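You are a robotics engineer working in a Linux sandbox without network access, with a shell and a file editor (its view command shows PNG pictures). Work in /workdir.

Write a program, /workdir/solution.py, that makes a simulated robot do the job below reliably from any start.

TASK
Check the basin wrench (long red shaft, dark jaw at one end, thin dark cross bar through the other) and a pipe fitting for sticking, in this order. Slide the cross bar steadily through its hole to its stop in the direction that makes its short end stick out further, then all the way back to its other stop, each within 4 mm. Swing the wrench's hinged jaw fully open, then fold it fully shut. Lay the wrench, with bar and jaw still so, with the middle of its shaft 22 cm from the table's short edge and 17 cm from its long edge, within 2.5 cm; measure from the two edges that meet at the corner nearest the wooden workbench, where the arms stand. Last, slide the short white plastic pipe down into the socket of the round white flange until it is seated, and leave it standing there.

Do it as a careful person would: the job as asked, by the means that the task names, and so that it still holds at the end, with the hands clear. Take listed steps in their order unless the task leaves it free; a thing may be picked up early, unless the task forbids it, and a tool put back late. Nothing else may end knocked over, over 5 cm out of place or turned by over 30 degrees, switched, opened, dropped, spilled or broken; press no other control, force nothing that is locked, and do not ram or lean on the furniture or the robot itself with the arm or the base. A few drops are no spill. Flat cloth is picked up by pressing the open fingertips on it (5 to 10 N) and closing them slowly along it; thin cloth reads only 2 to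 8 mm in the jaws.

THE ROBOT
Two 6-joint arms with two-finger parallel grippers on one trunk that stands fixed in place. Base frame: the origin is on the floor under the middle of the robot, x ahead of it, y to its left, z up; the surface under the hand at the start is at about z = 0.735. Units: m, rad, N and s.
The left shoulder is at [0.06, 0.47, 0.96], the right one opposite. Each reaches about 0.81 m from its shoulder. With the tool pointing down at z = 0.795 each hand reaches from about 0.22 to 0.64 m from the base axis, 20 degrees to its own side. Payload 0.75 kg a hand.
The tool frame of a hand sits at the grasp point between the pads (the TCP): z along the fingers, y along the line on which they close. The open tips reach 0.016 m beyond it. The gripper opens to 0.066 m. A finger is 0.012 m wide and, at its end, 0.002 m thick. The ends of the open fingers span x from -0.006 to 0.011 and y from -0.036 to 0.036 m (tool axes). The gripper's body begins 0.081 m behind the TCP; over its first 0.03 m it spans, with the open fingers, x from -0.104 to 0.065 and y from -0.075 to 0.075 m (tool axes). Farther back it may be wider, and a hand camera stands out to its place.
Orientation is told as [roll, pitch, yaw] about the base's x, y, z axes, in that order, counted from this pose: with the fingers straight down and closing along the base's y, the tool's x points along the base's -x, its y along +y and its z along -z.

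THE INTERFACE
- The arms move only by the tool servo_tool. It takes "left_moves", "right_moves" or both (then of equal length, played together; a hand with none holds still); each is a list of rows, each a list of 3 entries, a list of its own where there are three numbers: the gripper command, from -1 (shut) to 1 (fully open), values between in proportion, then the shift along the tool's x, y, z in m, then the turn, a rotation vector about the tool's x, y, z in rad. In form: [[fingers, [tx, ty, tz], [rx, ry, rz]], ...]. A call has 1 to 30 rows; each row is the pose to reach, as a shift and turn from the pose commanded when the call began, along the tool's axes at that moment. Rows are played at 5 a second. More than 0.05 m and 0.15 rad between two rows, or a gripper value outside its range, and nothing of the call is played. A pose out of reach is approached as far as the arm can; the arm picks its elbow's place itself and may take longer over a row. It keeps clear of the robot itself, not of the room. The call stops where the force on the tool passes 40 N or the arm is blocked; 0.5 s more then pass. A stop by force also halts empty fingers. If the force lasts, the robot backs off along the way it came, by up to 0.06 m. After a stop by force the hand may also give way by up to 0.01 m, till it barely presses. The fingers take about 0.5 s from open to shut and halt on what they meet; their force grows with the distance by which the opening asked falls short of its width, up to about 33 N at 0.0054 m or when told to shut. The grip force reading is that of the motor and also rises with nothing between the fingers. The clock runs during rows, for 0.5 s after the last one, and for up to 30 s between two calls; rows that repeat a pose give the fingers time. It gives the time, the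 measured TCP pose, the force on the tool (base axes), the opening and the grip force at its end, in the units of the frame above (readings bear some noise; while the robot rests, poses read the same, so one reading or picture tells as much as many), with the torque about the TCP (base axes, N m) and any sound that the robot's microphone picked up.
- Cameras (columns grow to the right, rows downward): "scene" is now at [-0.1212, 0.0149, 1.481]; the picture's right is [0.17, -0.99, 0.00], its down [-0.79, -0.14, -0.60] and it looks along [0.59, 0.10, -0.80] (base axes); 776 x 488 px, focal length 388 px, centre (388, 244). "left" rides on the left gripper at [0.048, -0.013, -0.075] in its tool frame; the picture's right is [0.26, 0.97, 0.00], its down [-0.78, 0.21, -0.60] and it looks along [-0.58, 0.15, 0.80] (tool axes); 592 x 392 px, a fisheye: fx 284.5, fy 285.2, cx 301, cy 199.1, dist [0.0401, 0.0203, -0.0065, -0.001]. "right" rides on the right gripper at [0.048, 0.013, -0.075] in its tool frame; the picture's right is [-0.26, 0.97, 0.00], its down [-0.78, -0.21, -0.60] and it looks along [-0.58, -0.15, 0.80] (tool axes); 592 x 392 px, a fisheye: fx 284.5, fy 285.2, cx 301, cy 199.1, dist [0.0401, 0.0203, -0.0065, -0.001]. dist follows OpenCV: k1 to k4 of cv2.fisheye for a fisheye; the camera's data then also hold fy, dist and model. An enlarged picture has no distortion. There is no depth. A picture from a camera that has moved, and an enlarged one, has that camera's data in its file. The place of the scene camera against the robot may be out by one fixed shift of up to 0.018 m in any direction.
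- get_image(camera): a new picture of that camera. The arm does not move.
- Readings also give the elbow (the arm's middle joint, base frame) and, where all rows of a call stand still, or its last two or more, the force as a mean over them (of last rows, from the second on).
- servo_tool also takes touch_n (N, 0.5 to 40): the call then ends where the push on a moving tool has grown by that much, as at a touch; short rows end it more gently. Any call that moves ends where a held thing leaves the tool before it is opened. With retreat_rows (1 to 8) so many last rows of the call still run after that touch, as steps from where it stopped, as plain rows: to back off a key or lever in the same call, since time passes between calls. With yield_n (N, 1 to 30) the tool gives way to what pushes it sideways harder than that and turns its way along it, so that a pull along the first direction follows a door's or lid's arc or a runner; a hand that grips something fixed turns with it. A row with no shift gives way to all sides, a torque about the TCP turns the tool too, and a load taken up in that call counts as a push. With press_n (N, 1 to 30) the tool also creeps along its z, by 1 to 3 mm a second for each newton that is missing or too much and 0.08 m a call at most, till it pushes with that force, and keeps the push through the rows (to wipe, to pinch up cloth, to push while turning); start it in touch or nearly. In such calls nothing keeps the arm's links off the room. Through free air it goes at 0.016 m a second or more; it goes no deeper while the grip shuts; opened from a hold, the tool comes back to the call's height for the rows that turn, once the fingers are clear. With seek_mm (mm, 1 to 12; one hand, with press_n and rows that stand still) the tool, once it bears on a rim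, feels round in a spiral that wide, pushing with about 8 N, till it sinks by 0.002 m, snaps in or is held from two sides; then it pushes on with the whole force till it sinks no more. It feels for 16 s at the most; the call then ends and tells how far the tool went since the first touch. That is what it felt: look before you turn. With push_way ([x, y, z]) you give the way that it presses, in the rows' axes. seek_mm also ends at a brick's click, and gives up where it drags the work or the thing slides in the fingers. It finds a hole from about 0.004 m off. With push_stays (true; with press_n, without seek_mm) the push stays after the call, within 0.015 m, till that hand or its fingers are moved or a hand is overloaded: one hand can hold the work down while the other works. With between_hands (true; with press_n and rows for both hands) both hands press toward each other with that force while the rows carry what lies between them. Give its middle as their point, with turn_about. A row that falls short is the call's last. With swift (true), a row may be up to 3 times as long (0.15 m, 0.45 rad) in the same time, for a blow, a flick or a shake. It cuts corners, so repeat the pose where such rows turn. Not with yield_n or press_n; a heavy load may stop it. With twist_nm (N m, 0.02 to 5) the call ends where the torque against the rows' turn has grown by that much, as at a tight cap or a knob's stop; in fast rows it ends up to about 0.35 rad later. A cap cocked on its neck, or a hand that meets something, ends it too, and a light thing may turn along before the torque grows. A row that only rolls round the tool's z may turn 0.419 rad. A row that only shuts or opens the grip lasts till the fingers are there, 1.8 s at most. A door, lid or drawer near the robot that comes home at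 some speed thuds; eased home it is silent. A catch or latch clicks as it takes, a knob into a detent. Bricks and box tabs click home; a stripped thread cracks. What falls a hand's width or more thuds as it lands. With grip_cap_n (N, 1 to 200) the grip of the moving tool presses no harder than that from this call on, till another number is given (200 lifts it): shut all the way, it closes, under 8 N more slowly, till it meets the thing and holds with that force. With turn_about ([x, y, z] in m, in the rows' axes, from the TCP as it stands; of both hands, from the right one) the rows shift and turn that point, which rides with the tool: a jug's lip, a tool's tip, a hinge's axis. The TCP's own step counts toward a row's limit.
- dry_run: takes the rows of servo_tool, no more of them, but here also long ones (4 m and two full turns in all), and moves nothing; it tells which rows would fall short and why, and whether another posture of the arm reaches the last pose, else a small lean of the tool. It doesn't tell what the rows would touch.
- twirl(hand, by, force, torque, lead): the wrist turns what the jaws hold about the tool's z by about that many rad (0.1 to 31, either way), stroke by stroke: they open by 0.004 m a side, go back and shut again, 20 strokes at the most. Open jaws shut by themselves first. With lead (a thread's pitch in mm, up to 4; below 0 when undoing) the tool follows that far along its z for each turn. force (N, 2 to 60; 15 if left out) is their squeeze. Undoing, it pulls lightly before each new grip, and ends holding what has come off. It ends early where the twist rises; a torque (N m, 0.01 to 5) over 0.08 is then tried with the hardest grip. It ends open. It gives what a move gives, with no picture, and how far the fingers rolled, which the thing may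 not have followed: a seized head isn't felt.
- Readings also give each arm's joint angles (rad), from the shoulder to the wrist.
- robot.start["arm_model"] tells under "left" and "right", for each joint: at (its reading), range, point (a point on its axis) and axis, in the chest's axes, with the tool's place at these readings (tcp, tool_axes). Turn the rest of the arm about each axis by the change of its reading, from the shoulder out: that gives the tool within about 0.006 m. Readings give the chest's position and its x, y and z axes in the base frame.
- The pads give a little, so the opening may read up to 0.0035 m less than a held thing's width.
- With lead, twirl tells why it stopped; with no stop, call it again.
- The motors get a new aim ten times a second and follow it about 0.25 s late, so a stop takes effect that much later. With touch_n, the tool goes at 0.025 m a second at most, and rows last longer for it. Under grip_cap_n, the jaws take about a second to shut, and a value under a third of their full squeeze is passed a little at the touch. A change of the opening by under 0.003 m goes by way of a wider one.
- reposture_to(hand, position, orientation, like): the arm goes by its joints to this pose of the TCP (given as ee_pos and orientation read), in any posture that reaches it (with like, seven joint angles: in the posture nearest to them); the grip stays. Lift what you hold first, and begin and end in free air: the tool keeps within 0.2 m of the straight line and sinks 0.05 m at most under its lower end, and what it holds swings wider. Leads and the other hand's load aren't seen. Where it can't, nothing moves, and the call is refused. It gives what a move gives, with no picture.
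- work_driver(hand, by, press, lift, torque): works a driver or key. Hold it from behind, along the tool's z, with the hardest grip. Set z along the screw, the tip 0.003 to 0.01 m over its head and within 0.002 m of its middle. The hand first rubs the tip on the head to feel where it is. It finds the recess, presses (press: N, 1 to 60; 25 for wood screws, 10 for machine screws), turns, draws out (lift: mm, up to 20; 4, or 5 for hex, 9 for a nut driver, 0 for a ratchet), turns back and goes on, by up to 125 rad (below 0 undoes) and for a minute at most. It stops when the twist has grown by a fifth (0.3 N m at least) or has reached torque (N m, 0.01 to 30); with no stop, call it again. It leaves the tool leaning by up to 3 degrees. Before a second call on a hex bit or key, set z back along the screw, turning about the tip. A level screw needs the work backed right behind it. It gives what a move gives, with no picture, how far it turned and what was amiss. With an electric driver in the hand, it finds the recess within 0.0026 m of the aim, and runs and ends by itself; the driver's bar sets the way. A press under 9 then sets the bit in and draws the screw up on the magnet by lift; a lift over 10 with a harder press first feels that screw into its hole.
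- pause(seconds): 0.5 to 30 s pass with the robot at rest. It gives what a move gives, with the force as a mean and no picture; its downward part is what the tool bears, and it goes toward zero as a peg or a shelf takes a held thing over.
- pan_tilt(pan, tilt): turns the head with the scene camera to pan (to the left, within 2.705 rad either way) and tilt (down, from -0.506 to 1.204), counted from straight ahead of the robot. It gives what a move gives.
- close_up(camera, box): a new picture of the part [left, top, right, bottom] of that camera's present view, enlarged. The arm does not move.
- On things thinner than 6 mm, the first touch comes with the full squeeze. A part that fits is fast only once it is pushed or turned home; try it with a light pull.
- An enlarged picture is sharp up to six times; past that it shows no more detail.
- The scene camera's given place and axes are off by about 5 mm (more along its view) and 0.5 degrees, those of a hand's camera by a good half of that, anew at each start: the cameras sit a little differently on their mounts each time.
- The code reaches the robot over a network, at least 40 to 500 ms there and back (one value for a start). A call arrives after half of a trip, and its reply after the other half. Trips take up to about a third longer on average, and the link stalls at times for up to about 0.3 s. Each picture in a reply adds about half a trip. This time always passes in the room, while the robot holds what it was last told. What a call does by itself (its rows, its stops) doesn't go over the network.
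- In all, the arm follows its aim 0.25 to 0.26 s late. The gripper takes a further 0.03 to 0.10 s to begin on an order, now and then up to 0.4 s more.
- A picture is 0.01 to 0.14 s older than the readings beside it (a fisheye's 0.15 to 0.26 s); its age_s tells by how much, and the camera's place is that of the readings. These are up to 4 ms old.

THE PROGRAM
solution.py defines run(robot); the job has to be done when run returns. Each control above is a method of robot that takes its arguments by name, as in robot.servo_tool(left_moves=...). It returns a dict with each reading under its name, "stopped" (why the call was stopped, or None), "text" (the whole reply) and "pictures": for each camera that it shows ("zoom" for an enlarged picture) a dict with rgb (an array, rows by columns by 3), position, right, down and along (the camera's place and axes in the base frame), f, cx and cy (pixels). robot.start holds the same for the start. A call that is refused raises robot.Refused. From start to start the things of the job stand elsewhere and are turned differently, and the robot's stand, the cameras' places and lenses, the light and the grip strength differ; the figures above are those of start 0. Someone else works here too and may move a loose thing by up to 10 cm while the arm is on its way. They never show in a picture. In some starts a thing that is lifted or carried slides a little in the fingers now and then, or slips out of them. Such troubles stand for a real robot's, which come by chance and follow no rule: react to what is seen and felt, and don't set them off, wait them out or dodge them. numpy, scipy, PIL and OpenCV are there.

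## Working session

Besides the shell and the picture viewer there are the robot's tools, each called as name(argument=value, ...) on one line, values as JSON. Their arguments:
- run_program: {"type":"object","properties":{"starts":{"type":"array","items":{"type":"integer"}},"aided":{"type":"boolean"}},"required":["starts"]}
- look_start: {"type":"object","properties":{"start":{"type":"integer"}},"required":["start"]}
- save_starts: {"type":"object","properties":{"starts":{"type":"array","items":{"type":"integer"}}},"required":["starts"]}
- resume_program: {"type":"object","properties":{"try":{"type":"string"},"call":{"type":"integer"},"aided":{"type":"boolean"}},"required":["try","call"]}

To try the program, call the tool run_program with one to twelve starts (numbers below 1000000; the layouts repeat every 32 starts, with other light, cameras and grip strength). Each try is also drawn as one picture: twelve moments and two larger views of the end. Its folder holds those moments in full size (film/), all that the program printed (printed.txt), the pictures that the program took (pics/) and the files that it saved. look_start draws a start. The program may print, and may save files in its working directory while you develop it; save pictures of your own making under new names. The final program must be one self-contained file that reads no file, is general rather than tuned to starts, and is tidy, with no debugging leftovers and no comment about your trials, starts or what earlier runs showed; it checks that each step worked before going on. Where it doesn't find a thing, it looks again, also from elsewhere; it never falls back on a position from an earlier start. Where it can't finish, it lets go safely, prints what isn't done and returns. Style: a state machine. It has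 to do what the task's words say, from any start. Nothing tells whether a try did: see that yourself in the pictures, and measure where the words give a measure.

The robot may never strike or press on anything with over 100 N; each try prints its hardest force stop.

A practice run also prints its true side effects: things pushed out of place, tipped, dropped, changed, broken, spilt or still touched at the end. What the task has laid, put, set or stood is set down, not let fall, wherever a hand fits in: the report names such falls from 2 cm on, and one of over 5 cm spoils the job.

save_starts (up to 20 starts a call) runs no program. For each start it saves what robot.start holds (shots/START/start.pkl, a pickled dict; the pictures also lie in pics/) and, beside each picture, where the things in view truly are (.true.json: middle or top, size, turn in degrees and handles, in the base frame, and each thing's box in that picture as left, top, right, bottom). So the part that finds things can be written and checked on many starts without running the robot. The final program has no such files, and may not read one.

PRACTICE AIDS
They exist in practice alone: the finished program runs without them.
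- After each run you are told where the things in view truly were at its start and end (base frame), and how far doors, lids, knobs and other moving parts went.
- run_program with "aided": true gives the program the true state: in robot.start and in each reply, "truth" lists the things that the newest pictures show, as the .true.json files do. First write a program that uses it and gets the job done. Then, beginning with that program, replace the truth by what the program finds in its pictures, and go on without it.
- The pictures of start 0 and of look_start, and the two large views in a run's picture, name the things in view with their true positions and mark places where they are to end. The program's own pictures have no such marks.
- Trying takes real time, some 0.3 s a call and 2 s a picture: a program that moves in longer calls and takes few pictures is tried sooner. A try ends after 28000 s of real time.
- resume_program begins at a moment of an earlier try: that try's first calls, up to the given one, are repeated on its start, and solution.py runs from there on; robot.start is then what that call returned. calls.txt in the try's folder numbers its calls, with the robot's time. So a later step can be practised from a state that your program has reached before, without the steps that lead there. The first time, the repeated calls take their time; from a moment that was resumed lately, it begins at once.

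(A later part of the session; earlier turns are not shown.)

View /workdir/scratch/a.png

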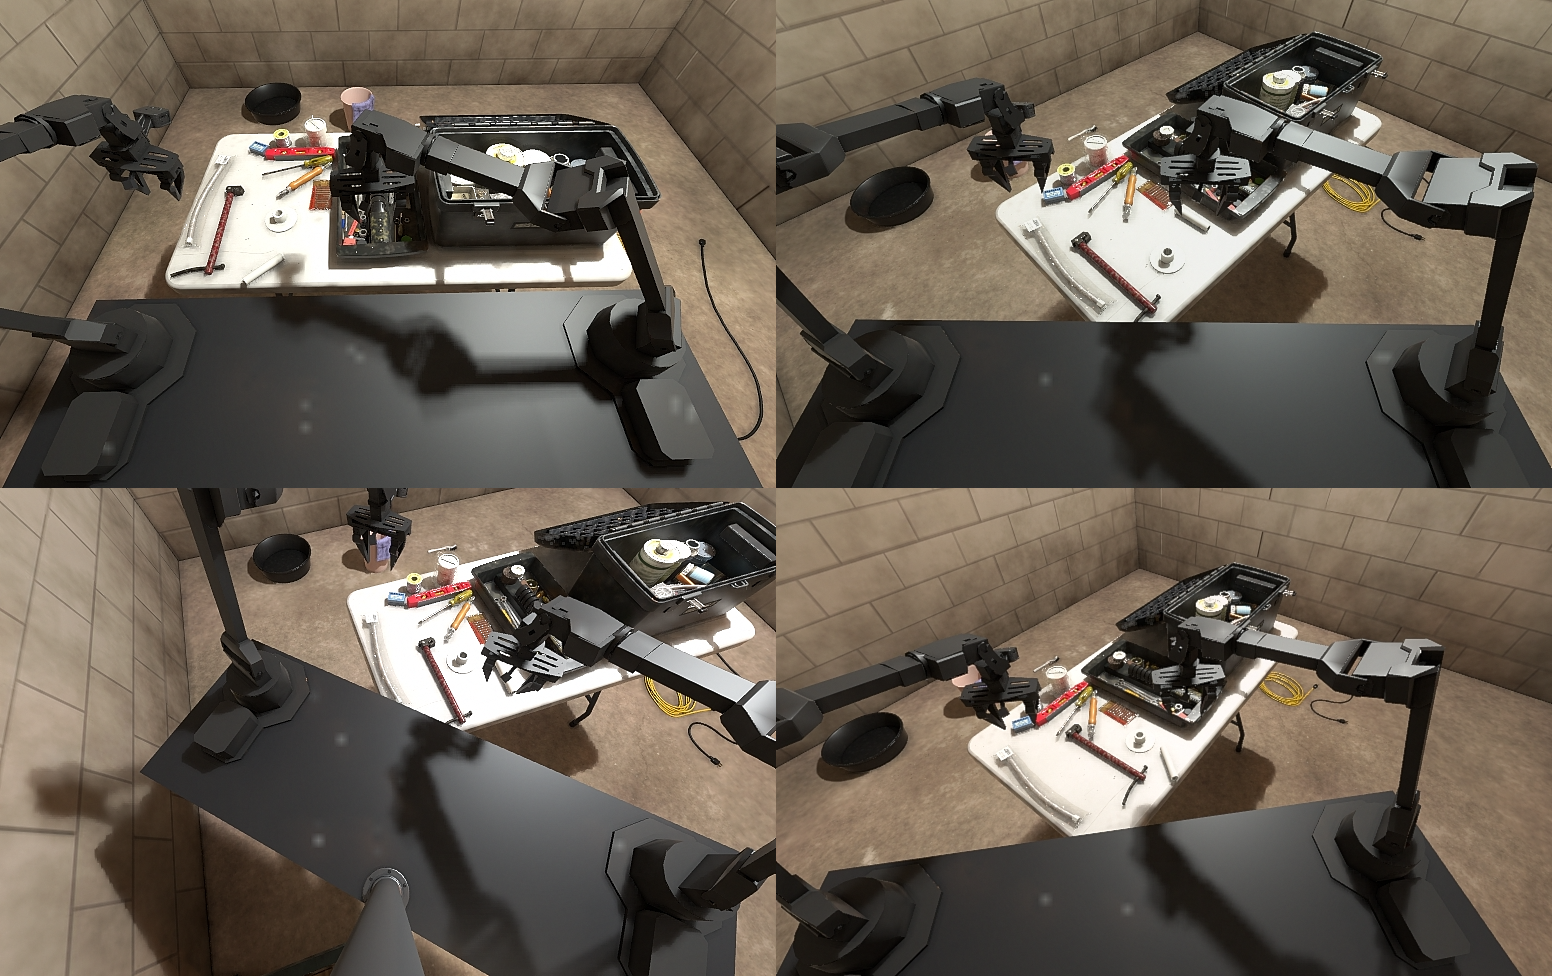

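look_start(start=28)

```text
t: 0.0
left_ee_pos: [0.3593, 0.4529, 0.9695]
left_orientation: [0.002, 0.009, -0.002]
left_force: [-0.9, 0.1, 0.1]
left_ft_torque: [-0.05, -0.04, 0.0]
left_grip_width: 0.0658
left_grasp_force: 0.1
left_joint angles: [0.058, -0.14, 0.0, 2.037, 0.0, 1.253, 0.056]
left_elbow: [0.079, 0.469, 1.2647]
right_ee_pos: [0.289, 0.0139, 0.9639]
right_orientation: [-0.014, 0.007, 0.004]
right_force: [0.5, 0.3, -0.3]
right_ft_torque: [0.04, -0.05, 0.0]
right_grip_width: 0.066
right_grasp_force: 0.1
right_joint angles: [1.129, 0.7, 0.0, 0.827, 0.002, 1.628, 1.126]
right_elbow: [0.1638, -0.2552, 1.151]
chest position: [-0.0, -0.0001, 0.96]
chest axes: [[1.0, -0.0002, 0.0], [0.0002, 1.0, 0.0], [0.0, 0.0, 1.0]]
head pan, tilt: [-0.024, 0.986]
pictures: runs/004_start28/pics/000_scene.png, runs/004_start28/pics/000_right.png, runs/004_start28/pics/000_left.png
```

look_start(start=5)

```text
t: 0.0
left_ee_pos: [0.3507, 0.0447, 0.9956]
left_orientation: [0.012, 0.009, -0.002]
left_force: [0.9, 0.2, 0.5]
left_ft_torque: [0.06, 0.09, 0.03]
left_grip_width: 0.066
left_grasp_force: 0.0
left_joint angles: [0.97, 0.602, 0.0, 0.897, 0.002, 1.658, 0.969]
left_elbow: [0.1866, 0.2905, 1.1747]
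right_ee_pos: [0.3634, -0.3276, 1.0418]
right_orientation: [-0.003, 0.007, 0.0]
right_force: [-0.5, -0.4, 0.9]
right_ft_torque: [0.0, 0.06, 0.0]
right_grip_width: 0.0661
right_grasp_force: 0.1
right_joint angles: [0.44, -0.073, 0.0, 1.717, 0.0, 1.506, 0.438]
right_elbow: [0.0917, -0.4563, 1.2618]
chest position: [0.0001, -0.0, 0.9601]
chest axes: [[1.0, 0.0, 0.0], [0.0, 1.0, 0.0], [0.0, 0.0, 1.0]]
head pan, tilt: [-0.658, 0.939]
pictures: runs/005_start5/pics/000_scene.png, runs/005_start5/pics/000_right.png, runs/005_start5/pics/000_left.png
```

View /workdir/runs/004_start28/pics/000_scene.png

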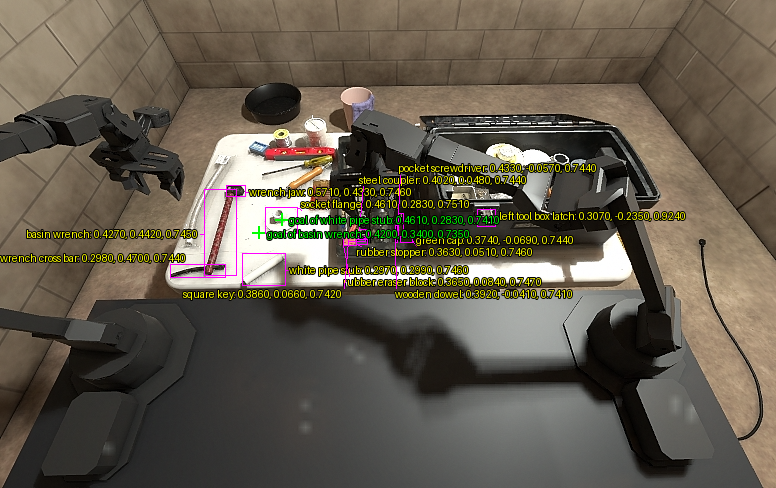

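View /workdir/runs/005_start5/pics/000_scene.png

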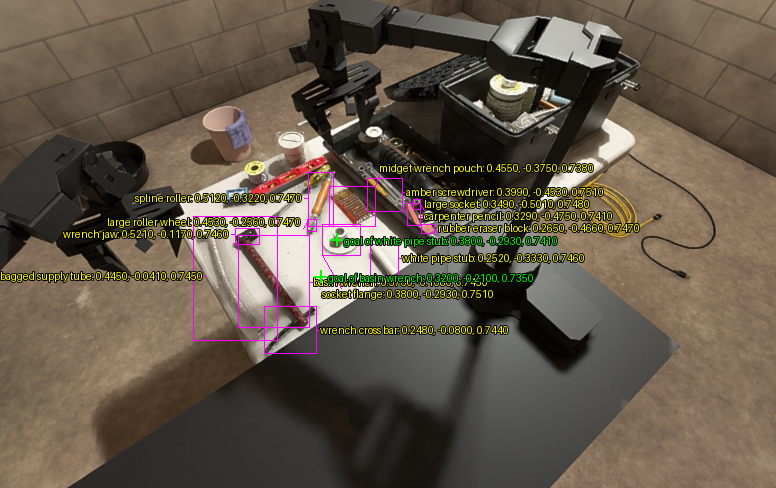

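```bash
cd /workdir; cat > solution.py <<'E'
import numpy as np, time
from PIL import Image
def run(robot):
    print([m for m in dir(robot) if not m.startswith('_')])
    print(robot.start.keys())
    for t in robot.start.get('truth',[]): print(t)
    r=robot.close_up(camera='scene', box=[350,200,480,345])
    print(r['text']); print({k:{a:(b if a!='rgb' else b.shape) for a,b in v.items()} for k,v in r['pictures'].items()})
    r=robot.close_up(camera='scene', box=[355,210,405,250])
    r=robot.close_up(camera='scene', box=[400,280,470,340])
    r=robot.close_up(camera='scene', box=[400,205,470,285])
    r=robot.servo_tool(left_moves=[[1,[-0.01*i,0,0.025*i],[0,0,0]] for i in range(1,6)])
    print(r['text']); print(r.keys()); print({k:{a:(b if a!='rgb' else b.shape) for a,b in v.items()} for k,v in r['pictures'].items()})
    r=robot.get_image(camera='left')
    print(r['text']); print(r.keys())
    r=robot.close_up(camera='left', box=[100,0,400,200])
    print(r['text']); print({k:{a:(b if a!='rgb' else b.shape) for a,b in v.items()} for k,v in r['pictures'].items()})
    r=robot.dry_run(left_moves=[[1,[0,0,0.05],[0,0,0]],[1,[-0.9,0,0.05],[0,0,0]]])
    print(r)
    r=robot.pause(seconds=0.5)
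    print(r)
    r=robot.pan_tilt(pan=2.7,tilt=0.9)
    print(r['text']); print(r['pictures'].keys())
    r=robot.get_image(camera='scene')
E
```

```text
(no output)
```

run_program(starts=[0], aided=true)

```text
start 0: the program ran to its end; ended at 10 s after 11 calls; force stops 0; side effects: none; picture: runs/006_start0/film.png
truly, at the start (base frame, m): wrench cross bar middle [0.262, -0.024, 0.744], slid to 0.008 (shut 0.0, open 0.03); wrench jaw middle [0.481, 0.143, 0.746], turned to 0.2 degrees (shut 0.0, open 60.0); basin wrench middle [0.373, 0.048, 0.745], turned 46.0 degrees; white pipe stub middle [0.425, -0.033, 0.746], turned -32.0 degrees; socket flange middle [0.511, 0.026, 0.751], turned -45.0 degrees; bagged supply tube middle [0.379, 0.251, 0.745], turned 43.0 degrees; large roller wheel middle [0.537, 0.104, 0.747], turned to 0.7 degrees (shut 0.0, open 360.0); rubber eraser block middle [0.552, -0.177, 0.747], turned 35.0 degrees; square key middle [0.58, -0.175, 0.742], turned -56.0 degrees; rubber stopper middle [0.574, -0.202, 0.746], turned 45.0 degrees; brass slug middle [0.6, -0.157, 0.741], turned 45.0 degrees; carpenter pencil middle [0.604, -0.139, 0.741], turned 27.0 degrees; steel coupler middle [0.604, -0.177, 0.744], turned 45.0 degrees; brad box middle [0.604, 0.317, 0.746], turned 108.0 degrees; rubber washer middle [0.623, -0.156, 0.74], turned 45.0 degrees; spline roller middle [0.625, 0.099, 0.747], turned -3.0 degrees
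truly, at the end (base frame, m): wrench cross bar middle [0.262, -0.024, 0.744], slid to 0.008 (shut 0.0, open 0.03); wrench jaw middle [0.481, 0.143, 0.746], turned to 0.2 degrees (shut 0.0, open 60.0); basin wrench middle [0.373, 0.048, 0.745], turned 46.0 degrees; white pipe stub middle [0.425, -0.033, 0.746], turned -32.0 degrees; socket flange middle [0.511, 0.026, 0.751], turned -45.0 degrees; bagged supply tube middle [0.379, 0.251, 0.745], turned 43.0 degrees; brad box middle [0.604, 0.317, 0.746], turned 108.0 degrees; spline roller middle [0.625, 0.099, 0.747], turned -3.0 degrees; torpedo level middle [0.683, 0.198, 0.747], turned 136.0 degrees; solder spool middle [0.681, 0.29, 0.756], turned 5.0 degrees; midget wrench pouch middle [0.622, 0.021, 0.738], turned 44.0 degrees; large screwdriver middle [0.639, 0.158, 0.748], turned 153.0 degrees; rubber eraser block middle [0.552, -0.177, 0.747], turned 35.0 degrees; small roller wheel middle [0.713, 0.095, 0.747], turned to 0.4 degrees (shut 0.0, open 360.0); square key middle [0.58, -0.175, 0.742], turned -56.0 degrees; rubber stopper middle [0.574, -0.202, 0.746], turned 45.0 degrees
truly, parts that move: wrench cross bar slides from 0 (shut) to 30 (open) mm: 8 at the start, 8 to 8 on the way, 8 at the end; wrench jaw turns from 0 (shut) to 60 (open) degrees: 0.2 at the start, 0.2 to 0.2 on the way, 0.2 at the end; large roller wheel turns from 0 (shut) to 360 (open) degrees: 0.7 at the start, 0.7 to 0.7 on the way, 0.7 at the end; small roller wheel turns from 0 (shut) to 360 (open) degrees: 0.4 at the start, 0.4 to 0.4 on the way, 0.4 at the end
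w': -45.0, 'tilt': 0, 'foot_top_z': [0.735, 0.767]}, {'name': 'bagged supply tube', 'centre': [0.379, 0.251, 0.745], 'size': [0.358, 0.058, 0.02], 'yaw': 43.0, 'tilt': 0, 'foot_top_z': [0.735, 0.755]}, {'name': 'large roller wheel', 'centre': [0.537, 0.104, 0.747], 'moves': 'turns', 'axis': [0.03, 0.64, 0.77], 'pivot': [0.537, 0.104, 0.747], 'now': 0.7, 'shut_open': [0.0, 360.0]}, {'name': 'brad box', 'centre': [0.604, 0.317, 0.746], 'size': [0.054, 0.036, 0.022], 'yaw': 108.0, 'tilt': 0, 'foot_top_z': [0.735, 0.757]}, {'name': 'spline roller', 'centre': [0.625, 0.099, 0.747], 'size': [0.191, 0.023, 0.023], 'yaw': -3.0, 'tilt': 40, 'foot_top_z': [0.731, 0.763]}, {'name': 'torpedo level', 'centre': [0.683, 0.198, 0.747], 'size': [0.221, 0.033, 0.024], 'yaw': 136.0, 'tilt': 0, 'foot_top_z': [0.735, 0.759]}, {'name': 'solder spool', 'centre': [0.681, 0.29, 0.756], 'size': [0.052, 0.052, 0.042], 'yaw': 5.0, 'tilt': 0, 'foot_top_z': [0.735, 0.777]}, {'name': 'midget wrench pouch', 'centre': [0.622, 0.021, 0.738], 'size': [0.122, 0.064, 0.006], 'yaw': 44.0, 'tilt': 0, 'foot_top_z': [0.735, 0.741]}, {'name': 'large screwdriver', 'centre': [0.639, 0.158, 0.748], 'size': [0.224, 0.023, 0.027], 'yaw': 153.0, 'tilt': 6, 'foot_top_z': [0.734, 0.763]}, {'name': 'rubber eraser block', 'centre': [0.552, -0.177, 0.747], 'size': [0.031, 0.03, 0.018], 'yaw': 35.0, 'tilt': 0, 'foot_top_z': [0.738, 0.756]}, {'name': 'small roller wheel', 'centre': [0.713, 0.095, 0.747], 'moves': 'turns', 'axis': [0.03, 0.64, 0.77], 'pivot': [0.713, 0.095, 0.747], 'now': 0.4, 'shut_open': [0.0, 360.0]}, {'name': 'square key', 'centre': [0.58, -0.175, 0.742], 'size': [0.047, 0.011, 0.009], 'yaw': -56.0, 'tilt': 0, 'foot_top_z': [0.738, 0.747]}], 'pictures': {}}
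t: 9.2
left_ee_pos: [0.4198, 0.194, 0.8865]
left_orientation: [-0.001, 0.002, 0.0]
left_force: [1.4, -1.2, 4.9]
left_ft_torque: [0.21, 0.33, 0.04]
left_grip_width: 0.0661
left_grasp_force: 0.1
left_joint angles: [0.653, 0.431, 0.0, 1.557, 0.003, 1.155, 0.651]
left_elbow: [0.2008, 0.3632, 1.2081]
right_ee_pos: [0.3365, -0.1101, 0.9758]
right_orientation: [-0.01, 0.007, 0.002]
right_force: [0.9, 1.2, 1.0]
right_ft_torque: [-0.15, 0.16, -0.07]
right_grip_width: 0.066
right_grasp_force: 0.1
right_joint angles: [0.916, 0.354, 0.0, 1.368, -0.002, 1.433, 0.915]
right_elbow: [0.1573, -0.3432, 1.2208]
chest position: [0.0001, -0.0001, 0.96]
chest axes: [[1.0, 0.0, 0.0], [0.0, 1.0, 0.0], [0.0, 0.0, 1.0]]
head pan, tilt: [2.7, 0.899]
dict_keys([])
```

```bash
cd /workdir/runs/006_start0; ls -R .; cat calls.txt; cut -c1-600 printed.txt | head -120
```

```text
.:
calls.txt
film
film.png
pics
printed.txt
solution.py

./film:
00_0s.png
01_0s.png
02_6s.png
03_6s.png
04_6s.png
05_6s.png
06_10s.png
07_10s.png
08_10s.png
09_10s.png
10_10s.png
11_10s.png

./pics:
000_left.json
000_left.png
000_right.json
000_right.png
000_scene.json
000_scene.png
001_zoom.json
001_zoom.png
002_zoom.json
002_zoom.png
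003_zoom.json
003_zoom.png
004_zoom.json
004_zoom.png
006_left.json
006_left.png
007_zoom.json
007_zoom.png
012_scene.json
012_scene.png
1 0.2 s close_up
2 0.7 s close_up
3 1.1 s close_up
4 1.6 s close_up
5 3.6 s servo_tool
6 3.9 s get_image
7 4.4 s close_up
8 4.9 s dry_run
9 6.3 s pause
10 9.2 s pan_tilt
11 9.6 s get_image
['Refused', 'start']
dict_keys(['stopped', 'text', 't', 'left_ee_pos', 'left_orientation', 'left_force', 'left_ft_torque', 'left_grip_width', 'left_grasp_force', 'left_joint angles', 'left_elbow', 'right_ee_pos', 'right_orientation', 'right_force', 'right_ft_torque', 'right_grip_width', 'right_grasp_force', 'right_joint angles', 'right_elbow', 'chest position', 'chest axes', 'head pan, tilt', 'truth', 'pictures', 'arm_model'])
{'name': 'wrench cross bar', 'centre': [0.262, -0.024, 0.744], 'moves': 'slides', 'axis': [0.72, -0.69, 0.0], 'now': 0.008, 'shut_open': [0.0, 0.03]}
{'name': 'wrench jaw', 'centre': [0.481, 0.143, 0.746], 'moves': 'turns', 'axis': [0.0, 0.0, 1.0], 'pivot': [0.468, 0.152, 0.745], 'now': 0.2, 'shut_open': [0.0, 60.0]}
{'name': 'basin wrench', 'centre': [0.373, 0.048, 0.745], 'size': [0.28, 0.02, 0.022], 'yaw': 46.0, 'tilt': 0, 'foot_top_z': [0.733, 0.757]}
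{'name': 'white pipe stub', 'centre': [0.425, -0.033, 0.746], 'size': [0.11, 0.021, 0.021], 'yaw': -32.0, 'tilt': 0, 'foot_top_z': [0.735, 0.756]}
{'name': 'socket flange', 'centre': [0.511, 0.026, 0.751], 'size': [0.09, 0.09, 0.032], 'yaw': -45.0, 'tilt': 0, 'foot_top_z': [0.735, 0.767]}
{'name': 'bagged supply tube', 'centre': [0.379, 0.251, 0.745], 'size': [0.358, 0.058, 0.02], 'yaw': 43.0, 'tilt': 0, 'foot_top_z': [0.735, 0.755]}
{'name': 'large roller wheel', 'centre': [0.537, 0.104, 0.747], 'moves': 'turns', 'axis': [0.03, 0.64, 0.77], 'pivot': [0.537, 0.104, 0.747], 'now': 0.7, 'shut_open': [0.0, 360.0]}
{'name': 'rubber eraser block', 'centre': [0.552, -0.177, 0.747], 'size': [0.031, 0.03, 0.018], 'yaw': 35.0, 'tilt': 0, 'foot_top_z': [0.738, 0.756]}
{'name': 'square key', 'centre': [0.58, -0.175, 0.742], 'size': [0.047, 0.011, 0.009], 'yaw': -56.0, 'tilt': 0, 'foot_top_z': [0.738, 0.747]}
{'name': 'rubber stopper', 'centre': [0.574, -0.202, 0.746], 'size': [0.029, 0.029, 0.016], 'yaw': 45.0, 'tilt': 0, 'foot_top_z': [0.738, 0.754]}
{'name': 'brass slug', 'centre': [0.6, -0.157, 0.741], 'size': [0.013, 0.013, 0.007], 'yaw': 45.0, 'tilt': 0, 'foot_top_z': [0.738, 0.745]}
{'name': 'carpenter pencil', 'centre': [0.604, -0.139, 0.741], 'size': [0.065, 0.012, 0.006], 'yaw': 27.0, 'tilt': 0, 'foot_top_z': [0.738, 0.744]}
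{'name': 'steel coupler', 'centre': [0.604, -0.177, 0.744], 'size': [0.022, 0.022, 0.013], 'yaw': 45.0, 'tilt': 0, 'foot_top_z': [0.738, 0.751]}
{'name': 'brad box', 'centre': [0.604, 0.317, 0.746], 'size': [0.054, 0.036, 0.022], 'yaw': 108.0, 'tilt': 0, 'foot_top_z': [0.735, 0.757]}
{'name': 'rubber washer', 'centre': [0.623, -0.156, 0.74], 'size': [0.016, 0.015, 0.005], 'yaw': 45.0, 'tilt': 0, 'foot_top_z': [0.738, 0.743]}
{'name': 'spline roller', 'centre': [0.625, 0.099, 0.747], 'size': [0.191, 0.023, 0.023], 'yaw': -3.0, 'tilt': 40, 'foot_top_z': [0.731, 0.763]}
3.37 times; it has an f, cx and cy of its own
{'zoom': {'position': array([-0.1212,  0.0149,  1.481 ]), 'right': array([ 0.1706, -0.9853,  0.    ]), 'down': array([-0.7866, -0.1362, -0.6022]), 'along': array([ 0.5934,  0.1027, -0.7984]), 'f': 1305.2, 'cx': 297.1, 'cy': 148.1, 'age_s': 0.046, 'rgb': (488, 776, 3)}}
t: 3.6
left_ee_pos: [0.4198, 0.1938, 0.8888]
left_orientation: [-0.001, 0.002, 0.0]
left_force: [-0.2, -2.1, 5.6]
left_ft_torque: [0.31, 0.24, 0.0]
left_grip_width: 0.0661
left_grasp_force: 0.1
left_joint angles: [0.654, 0.428, 0.0, 1.553, 0.003, 1.161, 0.651]
left_elbow: [0.2034, 0.3619, 1.2074]
right_ee_pos: [0.3365, -0.11, 0.976]
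right_orientation: [-0.012, 0.007, 0.002]
right_force: [2.2, 2.7, 1.5]
right_ft_torque: [-0.25, 0.17, 0.03]
right_grip_width: 0.066
right_grasp_force: 0.1
right_joint angles: [0.916, 0.354, 0.0, 1.367, -0.002, 1.435, 0.915]
right_elbow: [0.1573, -0.3432, 1.2208]
left joints allow a turn about the tool's z of: [3.665, -2.269]
chest position: [0.0001, -0.0001, 0.96]
chest axes: [[1.0, 0.0, 0.0], [0.0, 1.0, 0.0], [0.0, 0.0, 1.0]]
head pan, tilt: [0.171, 0.925]
dict_keys(['stopped', 'text', 't', 'left_ee_pos', 'left_orientation', 'left_force', 'left_ft_torque', 'left_grip_width', 'left_grasp_force', 'left_joint angles', 'left_elbow', 'right_ee_pos', 'right_orientation', 'right_force', 'right_ft_torque', 'right_grip_width', 'right_grasp_force', 'right_joint angles', 'right_elbow', "left joints allow a turn about the tool's z of", 'chest position', 'chest axes', 'head pan, tilt', 'truth', 'pictures'])
{}
taken
dict_keys(['stopped', 'text', 'taken', 'truth', 'pictures'])
1.47 times; it has an f, cx and cy of its own
{'zoom': {'position': array([0.3721, 0.181 , 0.963 ]), 'right': array([-0.2549,  0.967 , -0.0012]), 'down': array([0.7772, 0.2055, 0.5948]), 'along': array([ 0.5754,  0.1507, -0.8039]), 'f': 418.7, 'cx': 414.9, 'cy': 500.2, 'age_s': 0.229, 'rgb': (592, 592, 3)}}
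{'stopped': None, 'text': 'left hand would fall short: row 2 (row 2: joint 2 at its end (1 is at the shoulder); short by 0.725 m and 0.0 rad; no clear posture reaches the last pose from here)', 'left hand would fall short': 'row 2 (row 2: joint 2 at its end (1 is at the shoulder); short by 0.725 m and 0.0 rad; no clear posture reaches the last pose from here)', 'truth': [{'name': 'wrench cross bar', 'centre': [0.262, -0.024, 0.744], 'moves': 'slides', 'axis': [0.72, -0.69, 0.0], 'now': 0.008, 'shut_open': [0.0, 0.03]}, {'name': 'wrench jaw', 'centre': [0.481, 0.143, 0.746], 'moves': 'turns', '
{'stopped': None, 'text': 't: 6.3\nleft_ee_pos: [0.4199, 0.1939, 0.8872]\nleft_orientation: [-0.001, 0.004, 0.0]\nleft_force: [-0.4, -1.0, 5.0]\nleft_mean force: [-0.99, -0.04, 4.99]\nleft_ft_torque: [0.25, 0.21, 0.05]\nleft_grip_width: 0.0661\nleft_grasp_force: 0.0\nleft_joint angles: [0.653, 0.431, 0.0, 1.555, 0.003, 1.159, 0.651]\nleft_elbow: [0.2034, 0.3619, 1.2074]\nright_ee_pos: [0.3365, -0.1101, 0.9759]\nright_orientation: [-0.012, 0.007, 0.002]\nright_force: [1.6, 2.0, 1.7]\nright_mean force: [1.47, 1.97, 1.46]\nright_ft_torque: [-0.2, 0.13, -0.02]\nright_grip_width: 0.066\nright_grasp
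t: 9.2
left_ee_pos: [0.4198, 0.194, 0.8865]
left_orientation: [-0.001, 0.002, 0.0]
left_force: [1.4, -1.2, 4.9]
left_ft_torque: [0.21, 0.33, 0.04]
left_grip_width: 0.0661
left_grasp_force: 0.1
left_joint angles: [0.653, 0.431, 0.0, 1.557, 0.003, 1.155, 0.651]
left_elbow: [0.2008, 0.3632, 1.2081]
right_ee_pos: [0.3365, -0.1101, 0.9758]
right_orientation: [-0.01, 0.007, 0.002]
right_force: [0.9, 1.2, 1.0]
right_ft_torque: [-0.15, 0.16, -0.07]
right_grip_width: 0.066
right_grasp_force: 0.1
right_joint angles: [0.916, 0.354, 0.0, 1.368, -0.002, 1.433, 0.915]
right_elbow: [0.1573, -0.3432, 1.2208]
chest position: [0.0001, -0.0001, 0.96]
chest axes: [[1.0, 0.0, 0.0], [0.0, 1.0, 0.0], [0.0, 0.0, 1.0]]
head pan, tilt: [2.7, 0.899]
dict_keys([])
```

View /workdir/runs/006_start0/pics/001_zoom.png

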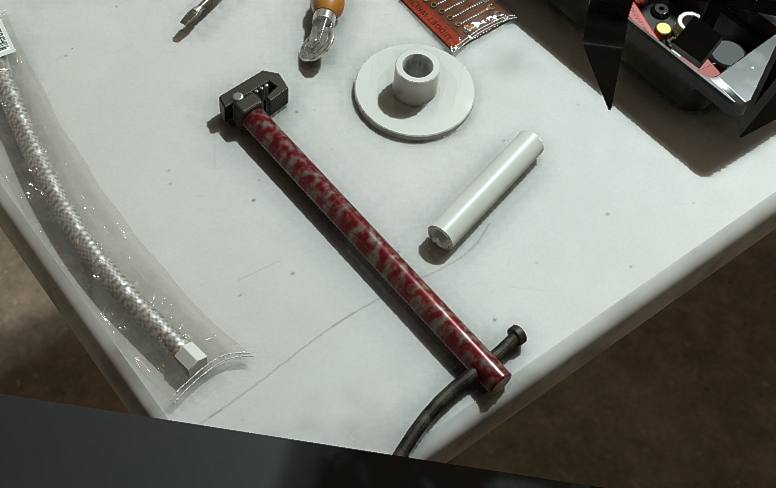

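View /workdir/runs/006_start0/pics/002_zoom.png

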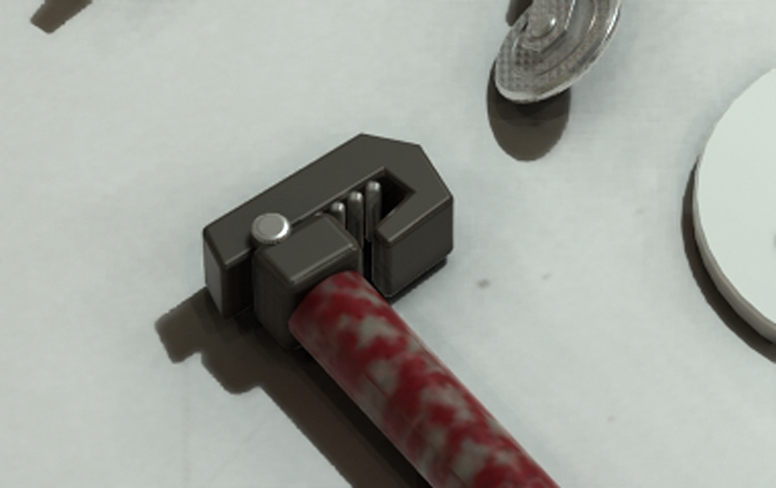

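View /workdir/runs/006_start0/pics/007_zoom.png

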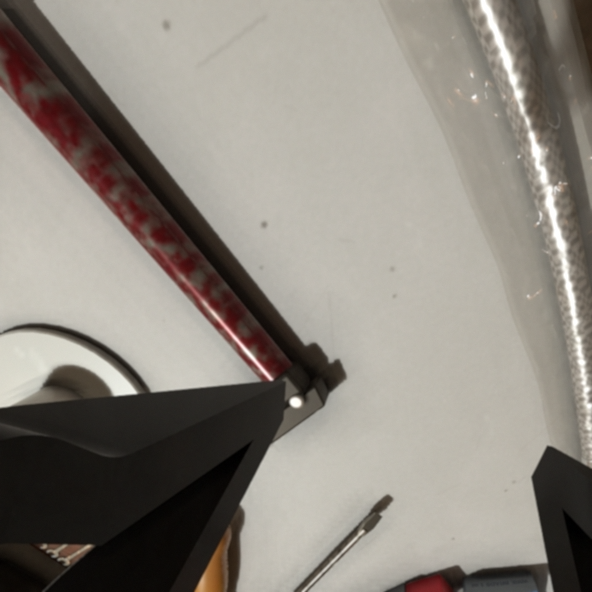

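View /workdir/runs/006_start0/film.png

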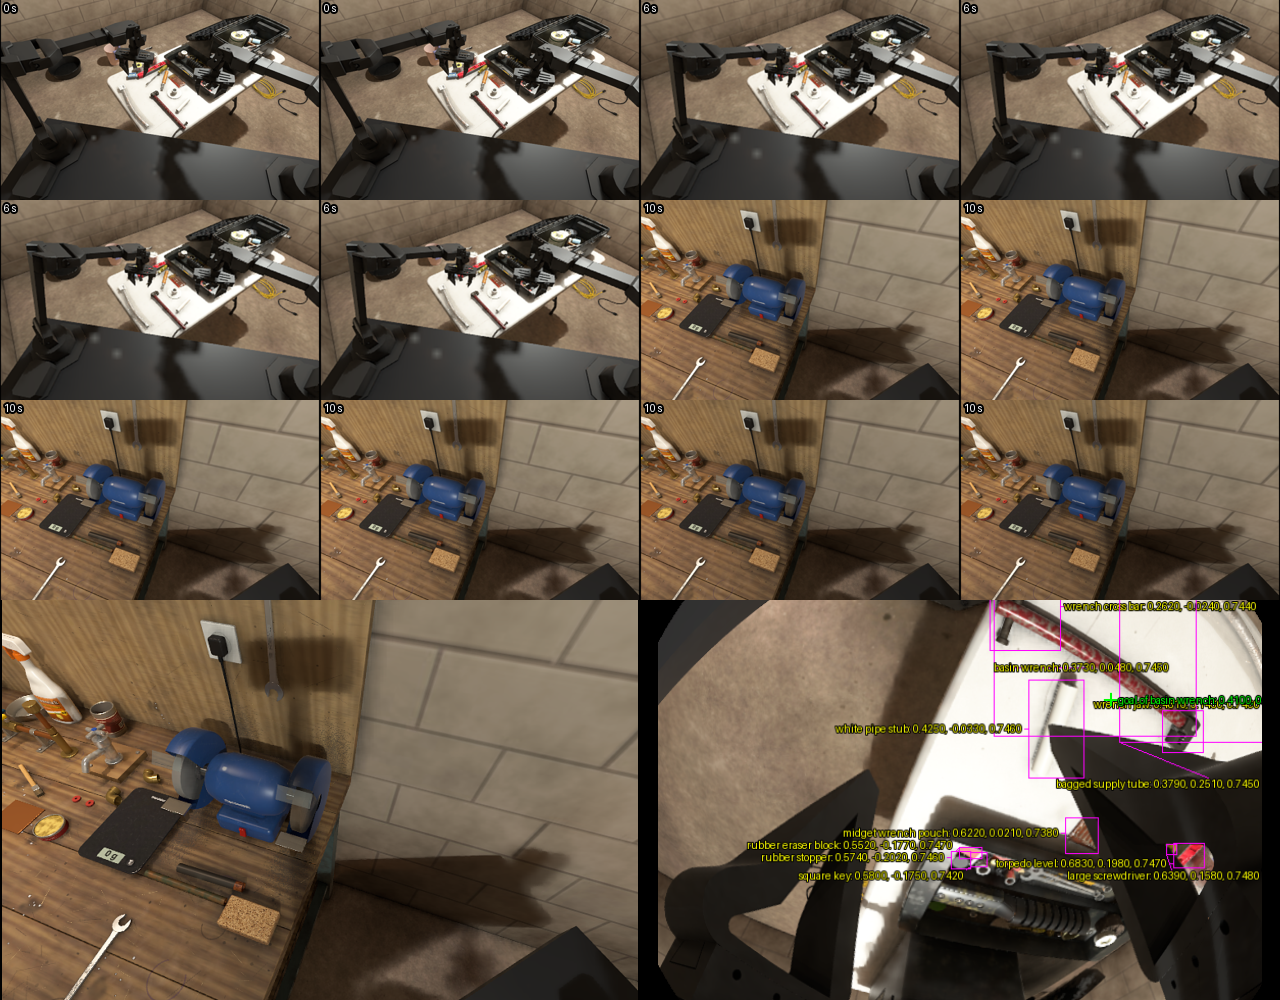

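```bash
cd /workdir; cat > tools/base.py <<'E'
import numpy as np, cv2
from scipy.spatial.transform import Rotation as Rot
DOWN=np.diag([-1.0,1.0,-1.0])
def unit(v):
    v=np.asarray(v,float); return v/np.linalg.norm(v)
def rot(axis,ang): return Rot.from_rotvec(unit(axis)*ang).as_matrix()
def Rz(a): return rot([0,0,1],a)
def pose_of(r,h):
    return np.array(r[h+'_ee_pos'],float), Rot.from_euler('xyz',r[h+'_orientation']).as_matrix()@DOWN
class Cam:
    def __init__(s,d):
        s.d=d; s.rgb=d.get('rgb'); s.p=np.array(d['position'],float)
        M=np.array([d['right'],d['down'],d['along']],float).T
        u,_,vt=np.linalg.svd(M); s.R=u@vt
        s.f=np.array([d['f'],d.get('fy',d['f'])],float); s.c=np.array([d['cx'],d['cy']],float)
        s.k=np.array(d['dist'],float) if d.get('model')=='fisheye' else None
    def project(s,P):
        q=(np.asarray(P,float)-s.p)@s.R
        if s.k is None: return q[...,:2]/q[...,2:3]*s.f+s.c
        r=np.hypot(q[...,0],q[...,1])+1e-12; t=np.arctan2(r,q[...,2]); t2=t*t
        d=t*(1+t2*(s.k[0]+t2*(s.k[1]+t2*(s.k[2]+t2*s.k[3]))))
        return q[...,:2]*(d/r)[...,None]*s.f+s.c
    def ray(s,uv):
        m=(np.asarray(uv,float)-s.c)/s.f
        if s.k is None: q=np.concatenate([m,np.ones(m.shape[:-1]+(1,))],-1)
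        else:
            d=np.linalg.norm(m,axis=-1)+1e-12; t=d.copy()
            for _ in range(12):
                t2=t*t; t=d/(1+t2*(s.k[0]+t2*(s.k[1]+t2*(s.k[2]+t2*s.k[3]))))
            q=np.concatenate([m*(np.sin(t)/d)[...,None],np.cos(t)[...,None]],-1)
        q=q/np.linalg.norm(q,axis=-1,keepdims=True)
        return q@s.R.T
    def hit(s,uv,z):
        d=s.ray(uv); return s.p+d*((z-s.p[2])/d[...,2])[...,None]
    def box(s,P,m=0):
        uv=s.project(P); return [int(x) for x in (*(uv.min(0)-m),*(uv.max(0)+m+1))]
def ortho(cam,o,ex,ey,xr,yr,res):
    xs=np.arange(xr[0],xr[1],res); ys=np.arange(yr[1],yr[0],-res)
    P=np.asarray(o)+xs[None,:,None]*np.asarray(ex)+ys[:,None,None]*np.asarray(ey)
    uv=cam.project(P).astype(np.float32)
    return cv2.remap(cam.rgb,uv[...,0],uv[...,1],cv2.INTER_LINEAR)
class Bot:
    def __init__(s,robot): s.r=robot; s.last=robot.start; s.grip={'left':1.0,'right':1.0}
    def pose(s,h): return pose_of(s.last,h)
    def call(s,name,**kw):
        r=getattr(s.r,name)(**kw)
        if 'left_ee_pos' in r: s.last=r
        return r
    def rows(s,h,p,R,grip=None,step=0.03,astep=0.12,hold=0):
        p0,R0=s.pose(h); g=s.grip[h] if grip is None else grip; s.grip[h]=g
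        d=R0.T@(np.asarray(p)-p0); w=Rot.from_matrix(R0.T@R).as_rotvec()
        n=int(min(30-hold,max(1,np.ceil(np.linalg.norm(d)/step),np.ceil(np.linalg.norm(w)/astep))))
        return [[g,(d*i/n).tolist(),(w*i/n).tolist()] for i in list(range(1,n+1))+[n]*hold]
    def move(s,h,p,R,grip=None,step=0.03,astep=0.12,hold=0,**kw):
        return s.call('servo_tool',**{h+'_moves':s.rows(h,p,R,grip,step,astep,hold)},**kw)
    def shift(s,h,d,grip=None,step=0.03,**kw):
        p,R=s.pose(h); return s.move(h,p+np.asarray(d),R,grip,step,**kw)
    def fingers(s,h,g,n=3,**kw):
        s.grip[h]=g; return s.call('servo_tool',**{h+'_moves':[[g,[0,0,0],[0,0,0]]]*n},**kw)
    def img(s,c): return Cam(s.r.get_image(camera=c)['pictures'][c])
    def zoom(s,c,box): return Cam(s.r.close_up(camera=c,box=[int(b) for b in box])['pictures']['zoom'])
    def show(s,h,tag=''):
        r=s.last; print(tag,'t',r['t'],'p',r[h+'_ee_pos'],'o',r[h+'_orientation'],'F',r[h+'_force'],'T',r[h+'_ft_torque'],'w',r[h+'_grip_width'],r[h+'_grasp_force'],'stop',r['stopped'])
    def truth(s,name,r=None):
        for t in (r or s.last).get('truth',[]):
            if t['name']==name: return t
E
cat > tools/load.py <<'E'
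import json,sys,glob
sys.path.insert(0,'/workdir/tools')
from base import *
def load(path):
    d=json.load(open(path[:-4]+'.json')); d['rgb']=cv2.imread(path)[...,::-1].copy(); return Cam(d)
def save(path,im): cv2.imwrite(path,np.ascontiguousarray(im[...,::-1]) if im.ndim==3 else im)
def grid(ims,cols,w=None):
    if w: ims=[cv2.resize(i,(w,int(i.shape[0]*w/i.shape[1])),interpolation=cv2.INTER_AREA) for i in ims]
    H=max(i.shape[0] for i in ims); W=max(i.shape[1] for i in ims); rows=(len(ims)+cols-1)//cols
    out=np.zeros((H*rows,W*cols,3),np.uint8)
    for k,i in enumerate(ims):
        if i.ndim==2: i=np.dstack([i]*3)
        out[k//cols*H:k//cols*H+i.shape[0],k%cols*W:k%cols*W+i.shape[1]]=i
    return out
E
cat > tools/mont.py <<'E'
import sys; sys.path.insert(0,'/workdir/tools')
from load import *
out,cols,w=sys.argv[1],int(sys.argv[2]),int(sys.argv[3])
ims=[]
for p in sys.argv[4:]:
    im=cv2.imread(p)[...,::-1].copy(); s=w/max(im.shape[:2]); im=cv2.resize(im,None,fx=s,fy=s,interpolation=cv2.INTER_AREA)
    cv2.putText(im,p.split('/')[-1][:-4],(3,14),0,0.5,(0,255,0),1); ims.append(im)
save(out,grid(ims,cols))
E
cat > scratch/e1.py <<'E'
def run(robot):
    b=Bot(robot)
    sc=Cam(robot.start['pictures']['scene'])
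    for P,r in (([0.565,0.44,0.745],0.04),([0.298,0.47,0.745],0.07),([0.461,0.283,0.75],0.055),([0.297,0.299,0.746],0.06)):
        uv=sc.project(P); d=r*388/np.linalg.norm(P-sc.p)
        b.zoom('scene',[uv[0]-d,uv[1]-d,uv[0]+d,uv[1]+d])
    h='left'
    def view(P,height,yaw=0):
        # camera looks straight down on P
        R=Rz(yaw)@rot([0,1,0],0.45)@DOWN
        cam=np.array(P)+[0,0,height]
        p=cam-R@np.array([0.048,-0.013,-0.075])
        b.move(h,p,R,hold=3); b.move(h,p,R,hold=3); b.show(h,'view')
        c=b.img(h); uv=c.project(P); print(uv)
        b.zoom(h,[uv[0]-100,uv[1]-100,uv[0]+100,uv[1]+100])
    view([0.298,0.47,0.745],0.22)
    view([0.43,0.44,0.745],0.3)
    view([0.565,0.44,0.745],0.18)
    view([0.461,0.283,0.745],0.2)
    b.fingers(h,-1,5); b.show(h,'shut'); b.img(h)
    b.fingers(h,0,5); b.show(h,'half'); b.img(h)
E
cat tools/base.py scratch/e1.py > solution.py
```

```text
(no output)
```

run_program(starts=[28])

```text
start 28: the program ran to its end; ended at 22 s after 24 calls; force stops 0; side effects: none; picture: runs/007_start28/film.png
truly, at the start (base frame, m): wrench cross bar middle [0.298, 0.47, 0.744], slid to 0.008 (shut 0.0, open 0.03); wrench jaw middle [0.571, 0.433, 0.746], turned to 0.2 degrees (shut 0.0, open 60.0); basin wrench middle [0.427, 0.442, 0.745], turned 1.0 degrees; folding table top [0.55, -0.05, 0.735], turned -90.0 degrees; white pipe stub middle [0.297, 0.299, 0.746], turned -49.0 degrees; socket flange middle [0.461, 0.283, 0.751], turned -166.0 degrees; rubber stopper middle [0.363, 0.051, 0.746], turned 0.0 degrees; rubber eraser block middle [0.365, 0.084, 0.747], turned -10.0 degrees; left tool box latch middle [0.307, -0.235, 0.924], turned to 84.0 degrees (shut 0.0, open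 100.0); green cap middle [0.374, -0.069, 0.744], turned 0.0 degrees; steel coupler middle [0.402, 0.048, 0.744], turned 0.0 degrees; wooden dowel middle [0.392, -0.041, 0.741], turned -2.0 degrees; square key middle [0.386, 0.066, 0.742], turned -101.0 degrees; dark nut middle [0.398, 0.067, 0.741], turned 0.0 degrees; pocket screwdriver middle [0.433, -0.057, 0.744], turned -4.0 degrees; brass slug middle [0.414, 0.065, 0.741], turned 0.0 degrees
truly, at the end (base frame, m): wrench cross bar middle [0.298, 0.47, 0.744], slid to 0.008 (shut 0.0, open 0.03); wrench jaw middle [0.571, 0.433, 0.746], turned to 0.2 degrees (shut 0.0, open 60.0); basin wrench middle [0.427, 0.442, 0.745], turned 1.0 degrees; folding table top [0.55, -0.05, 0.735], turned -90.0 degrees; white pipe stub middle [0.297, 0.299, 0.746], turned -49.0 degrees; socket flange middle [0.461, 0.283, 0.751], turned -166.0 degrees; large roller wheel middle [0.553, 0.294, 0.747], turned to 0.7 degrees (shut 0.0, open 360.0); midget wrench pouch middle [0.555, 0.175, 0.738], turned -1.0 degrees; spline roller middle [0.612, 0.228, 0.747], turned -48.0 degrees; yellow pencil middle [0.512, 0.109, 0.744], turned -177.0 degrees; flux brush middle [0.427, 0.105, 0.741], turned 3.0 degrees; amber screwdriver middle [0.499, 0.096, 0.751], turned -179.0 degrees; rubber stopper middle [0.363, 0.051, 0.746], turned 0.0 degrees; rubber eraser block middle [0.365, 0.084, 0.747], turned -10.0 degrees; left tool box latch middle [0.307, -0.235, 0.924], turned to 84.0 degrees (shut 0.0, open 100.0); green cap middle [0.374, -0.069, 0.744], turned 0.0 degrees
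truly, parts that move: wrench cross bar slides from 0 (shut) to 30 (open) mm: 8 at the start, 8 to 8 on the way, 8 at the end; wrench jaw turns from 0 (shut) to 60 (open) degrees: 0.2 at the start, 0.2 to 0.2 on the way, 0.2 at the end; left tool box latch turns from 0 (shut) to 100 (open) degrees: 84 at the start, 84 to 84 on the way, 84 at the end; large roller wheel turns from 0 (shut) to 360 (open) degrees: 0.7 at the start, 0.7 to 0.7 on the way, 0.7 at the end
view t 4.4 p [0.3082, 0.4841, 0.8765] o [-0.002, 0.45, -0.002] F [0.8, -0.9, 3.9] T [-0.03, -0.45, 0.06] w 0.0658 0.1 stop None
[268.32192751 142.50241665]
view t 8.6 p [0.4407, 0.4528, 0.9549] o [-0.003, 0.462, 0.0] F [-16.2, 1.6, -4.0] T [0.09, -0.18, -0.03] w 0.0658 0.2 stop None
[269.65816467 144.36928909]
view t 12.4 p [0.5772, 0.4528, 0.8357] o [-0.002, 0.443, -0.002] F [2.8, 0.4, -6.1] T [0.1, -0.35, 0.06] w 0.0658 0.1 stop None
[271.21804053 134.69177377]
view t 16.9 p [0.4744, 0.295, 0.8575] o [0.003, 0.444, 0.004] F [-23.8, 8.2, -0.9] T [-0.03, -0.47, 0.05] w 0.0658 0.0 stop None
[271.4477914  137.24360805]
shut t 19.4 p [0.4745, 0.2935, 0.858] o [-0.002, 0.445, 0.002] F [-12.4, 4.2, 1.9] T [-0.02, -0.28, 0.02] w 0.0 18.8 stop None
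half t 21.5 p [0.4745, 0.2934, 0.8582] o [0.0, 0.447, 0.005] F [-17.4, 6.3, -0.2] T [-0.21, -0.42, 0.04] w 0.033 0.0 stop None
```

```bash
cd /workdir; ls runs/007_start28/pics/*.png; P=runs/007_start28/pics; python3 tools/mont.py scratch/a.png 2 776 $P/00[1-4]_zoom.png;  python3 tools/mont.py scratch/b.png 3 560 $(ls $P/*_left.png | tail -6)
```

```text
runs/007_start28/pics/000_left.png
runs/007_start28/pics/000_right.png
runs/007_start28/pics/000_scene.png
runs/007_start28/pics/001_zoom.png
runs/007_start28/pics/002_zoom.png
runs/007_start28/pics/003_zoom.png
runs/007_start28/pics/004_zoom.png
runs/007_start28/pics/007_left.png
runs/007_start28/pics/008_zoom.png
runs/007_start28/pics/012_left.png
runs/007_start28/pics/013_zoom.png
runs/007_start28/pics/017_left.png
runs/007_start28/pics/018_zoom.png
runs/007_start28/pics/021_left.png
runs/007_start28/pics/022_zoom.png
runs/007_start28/pics/025_left.png
runs/007_start28/pics/027_left.png
```

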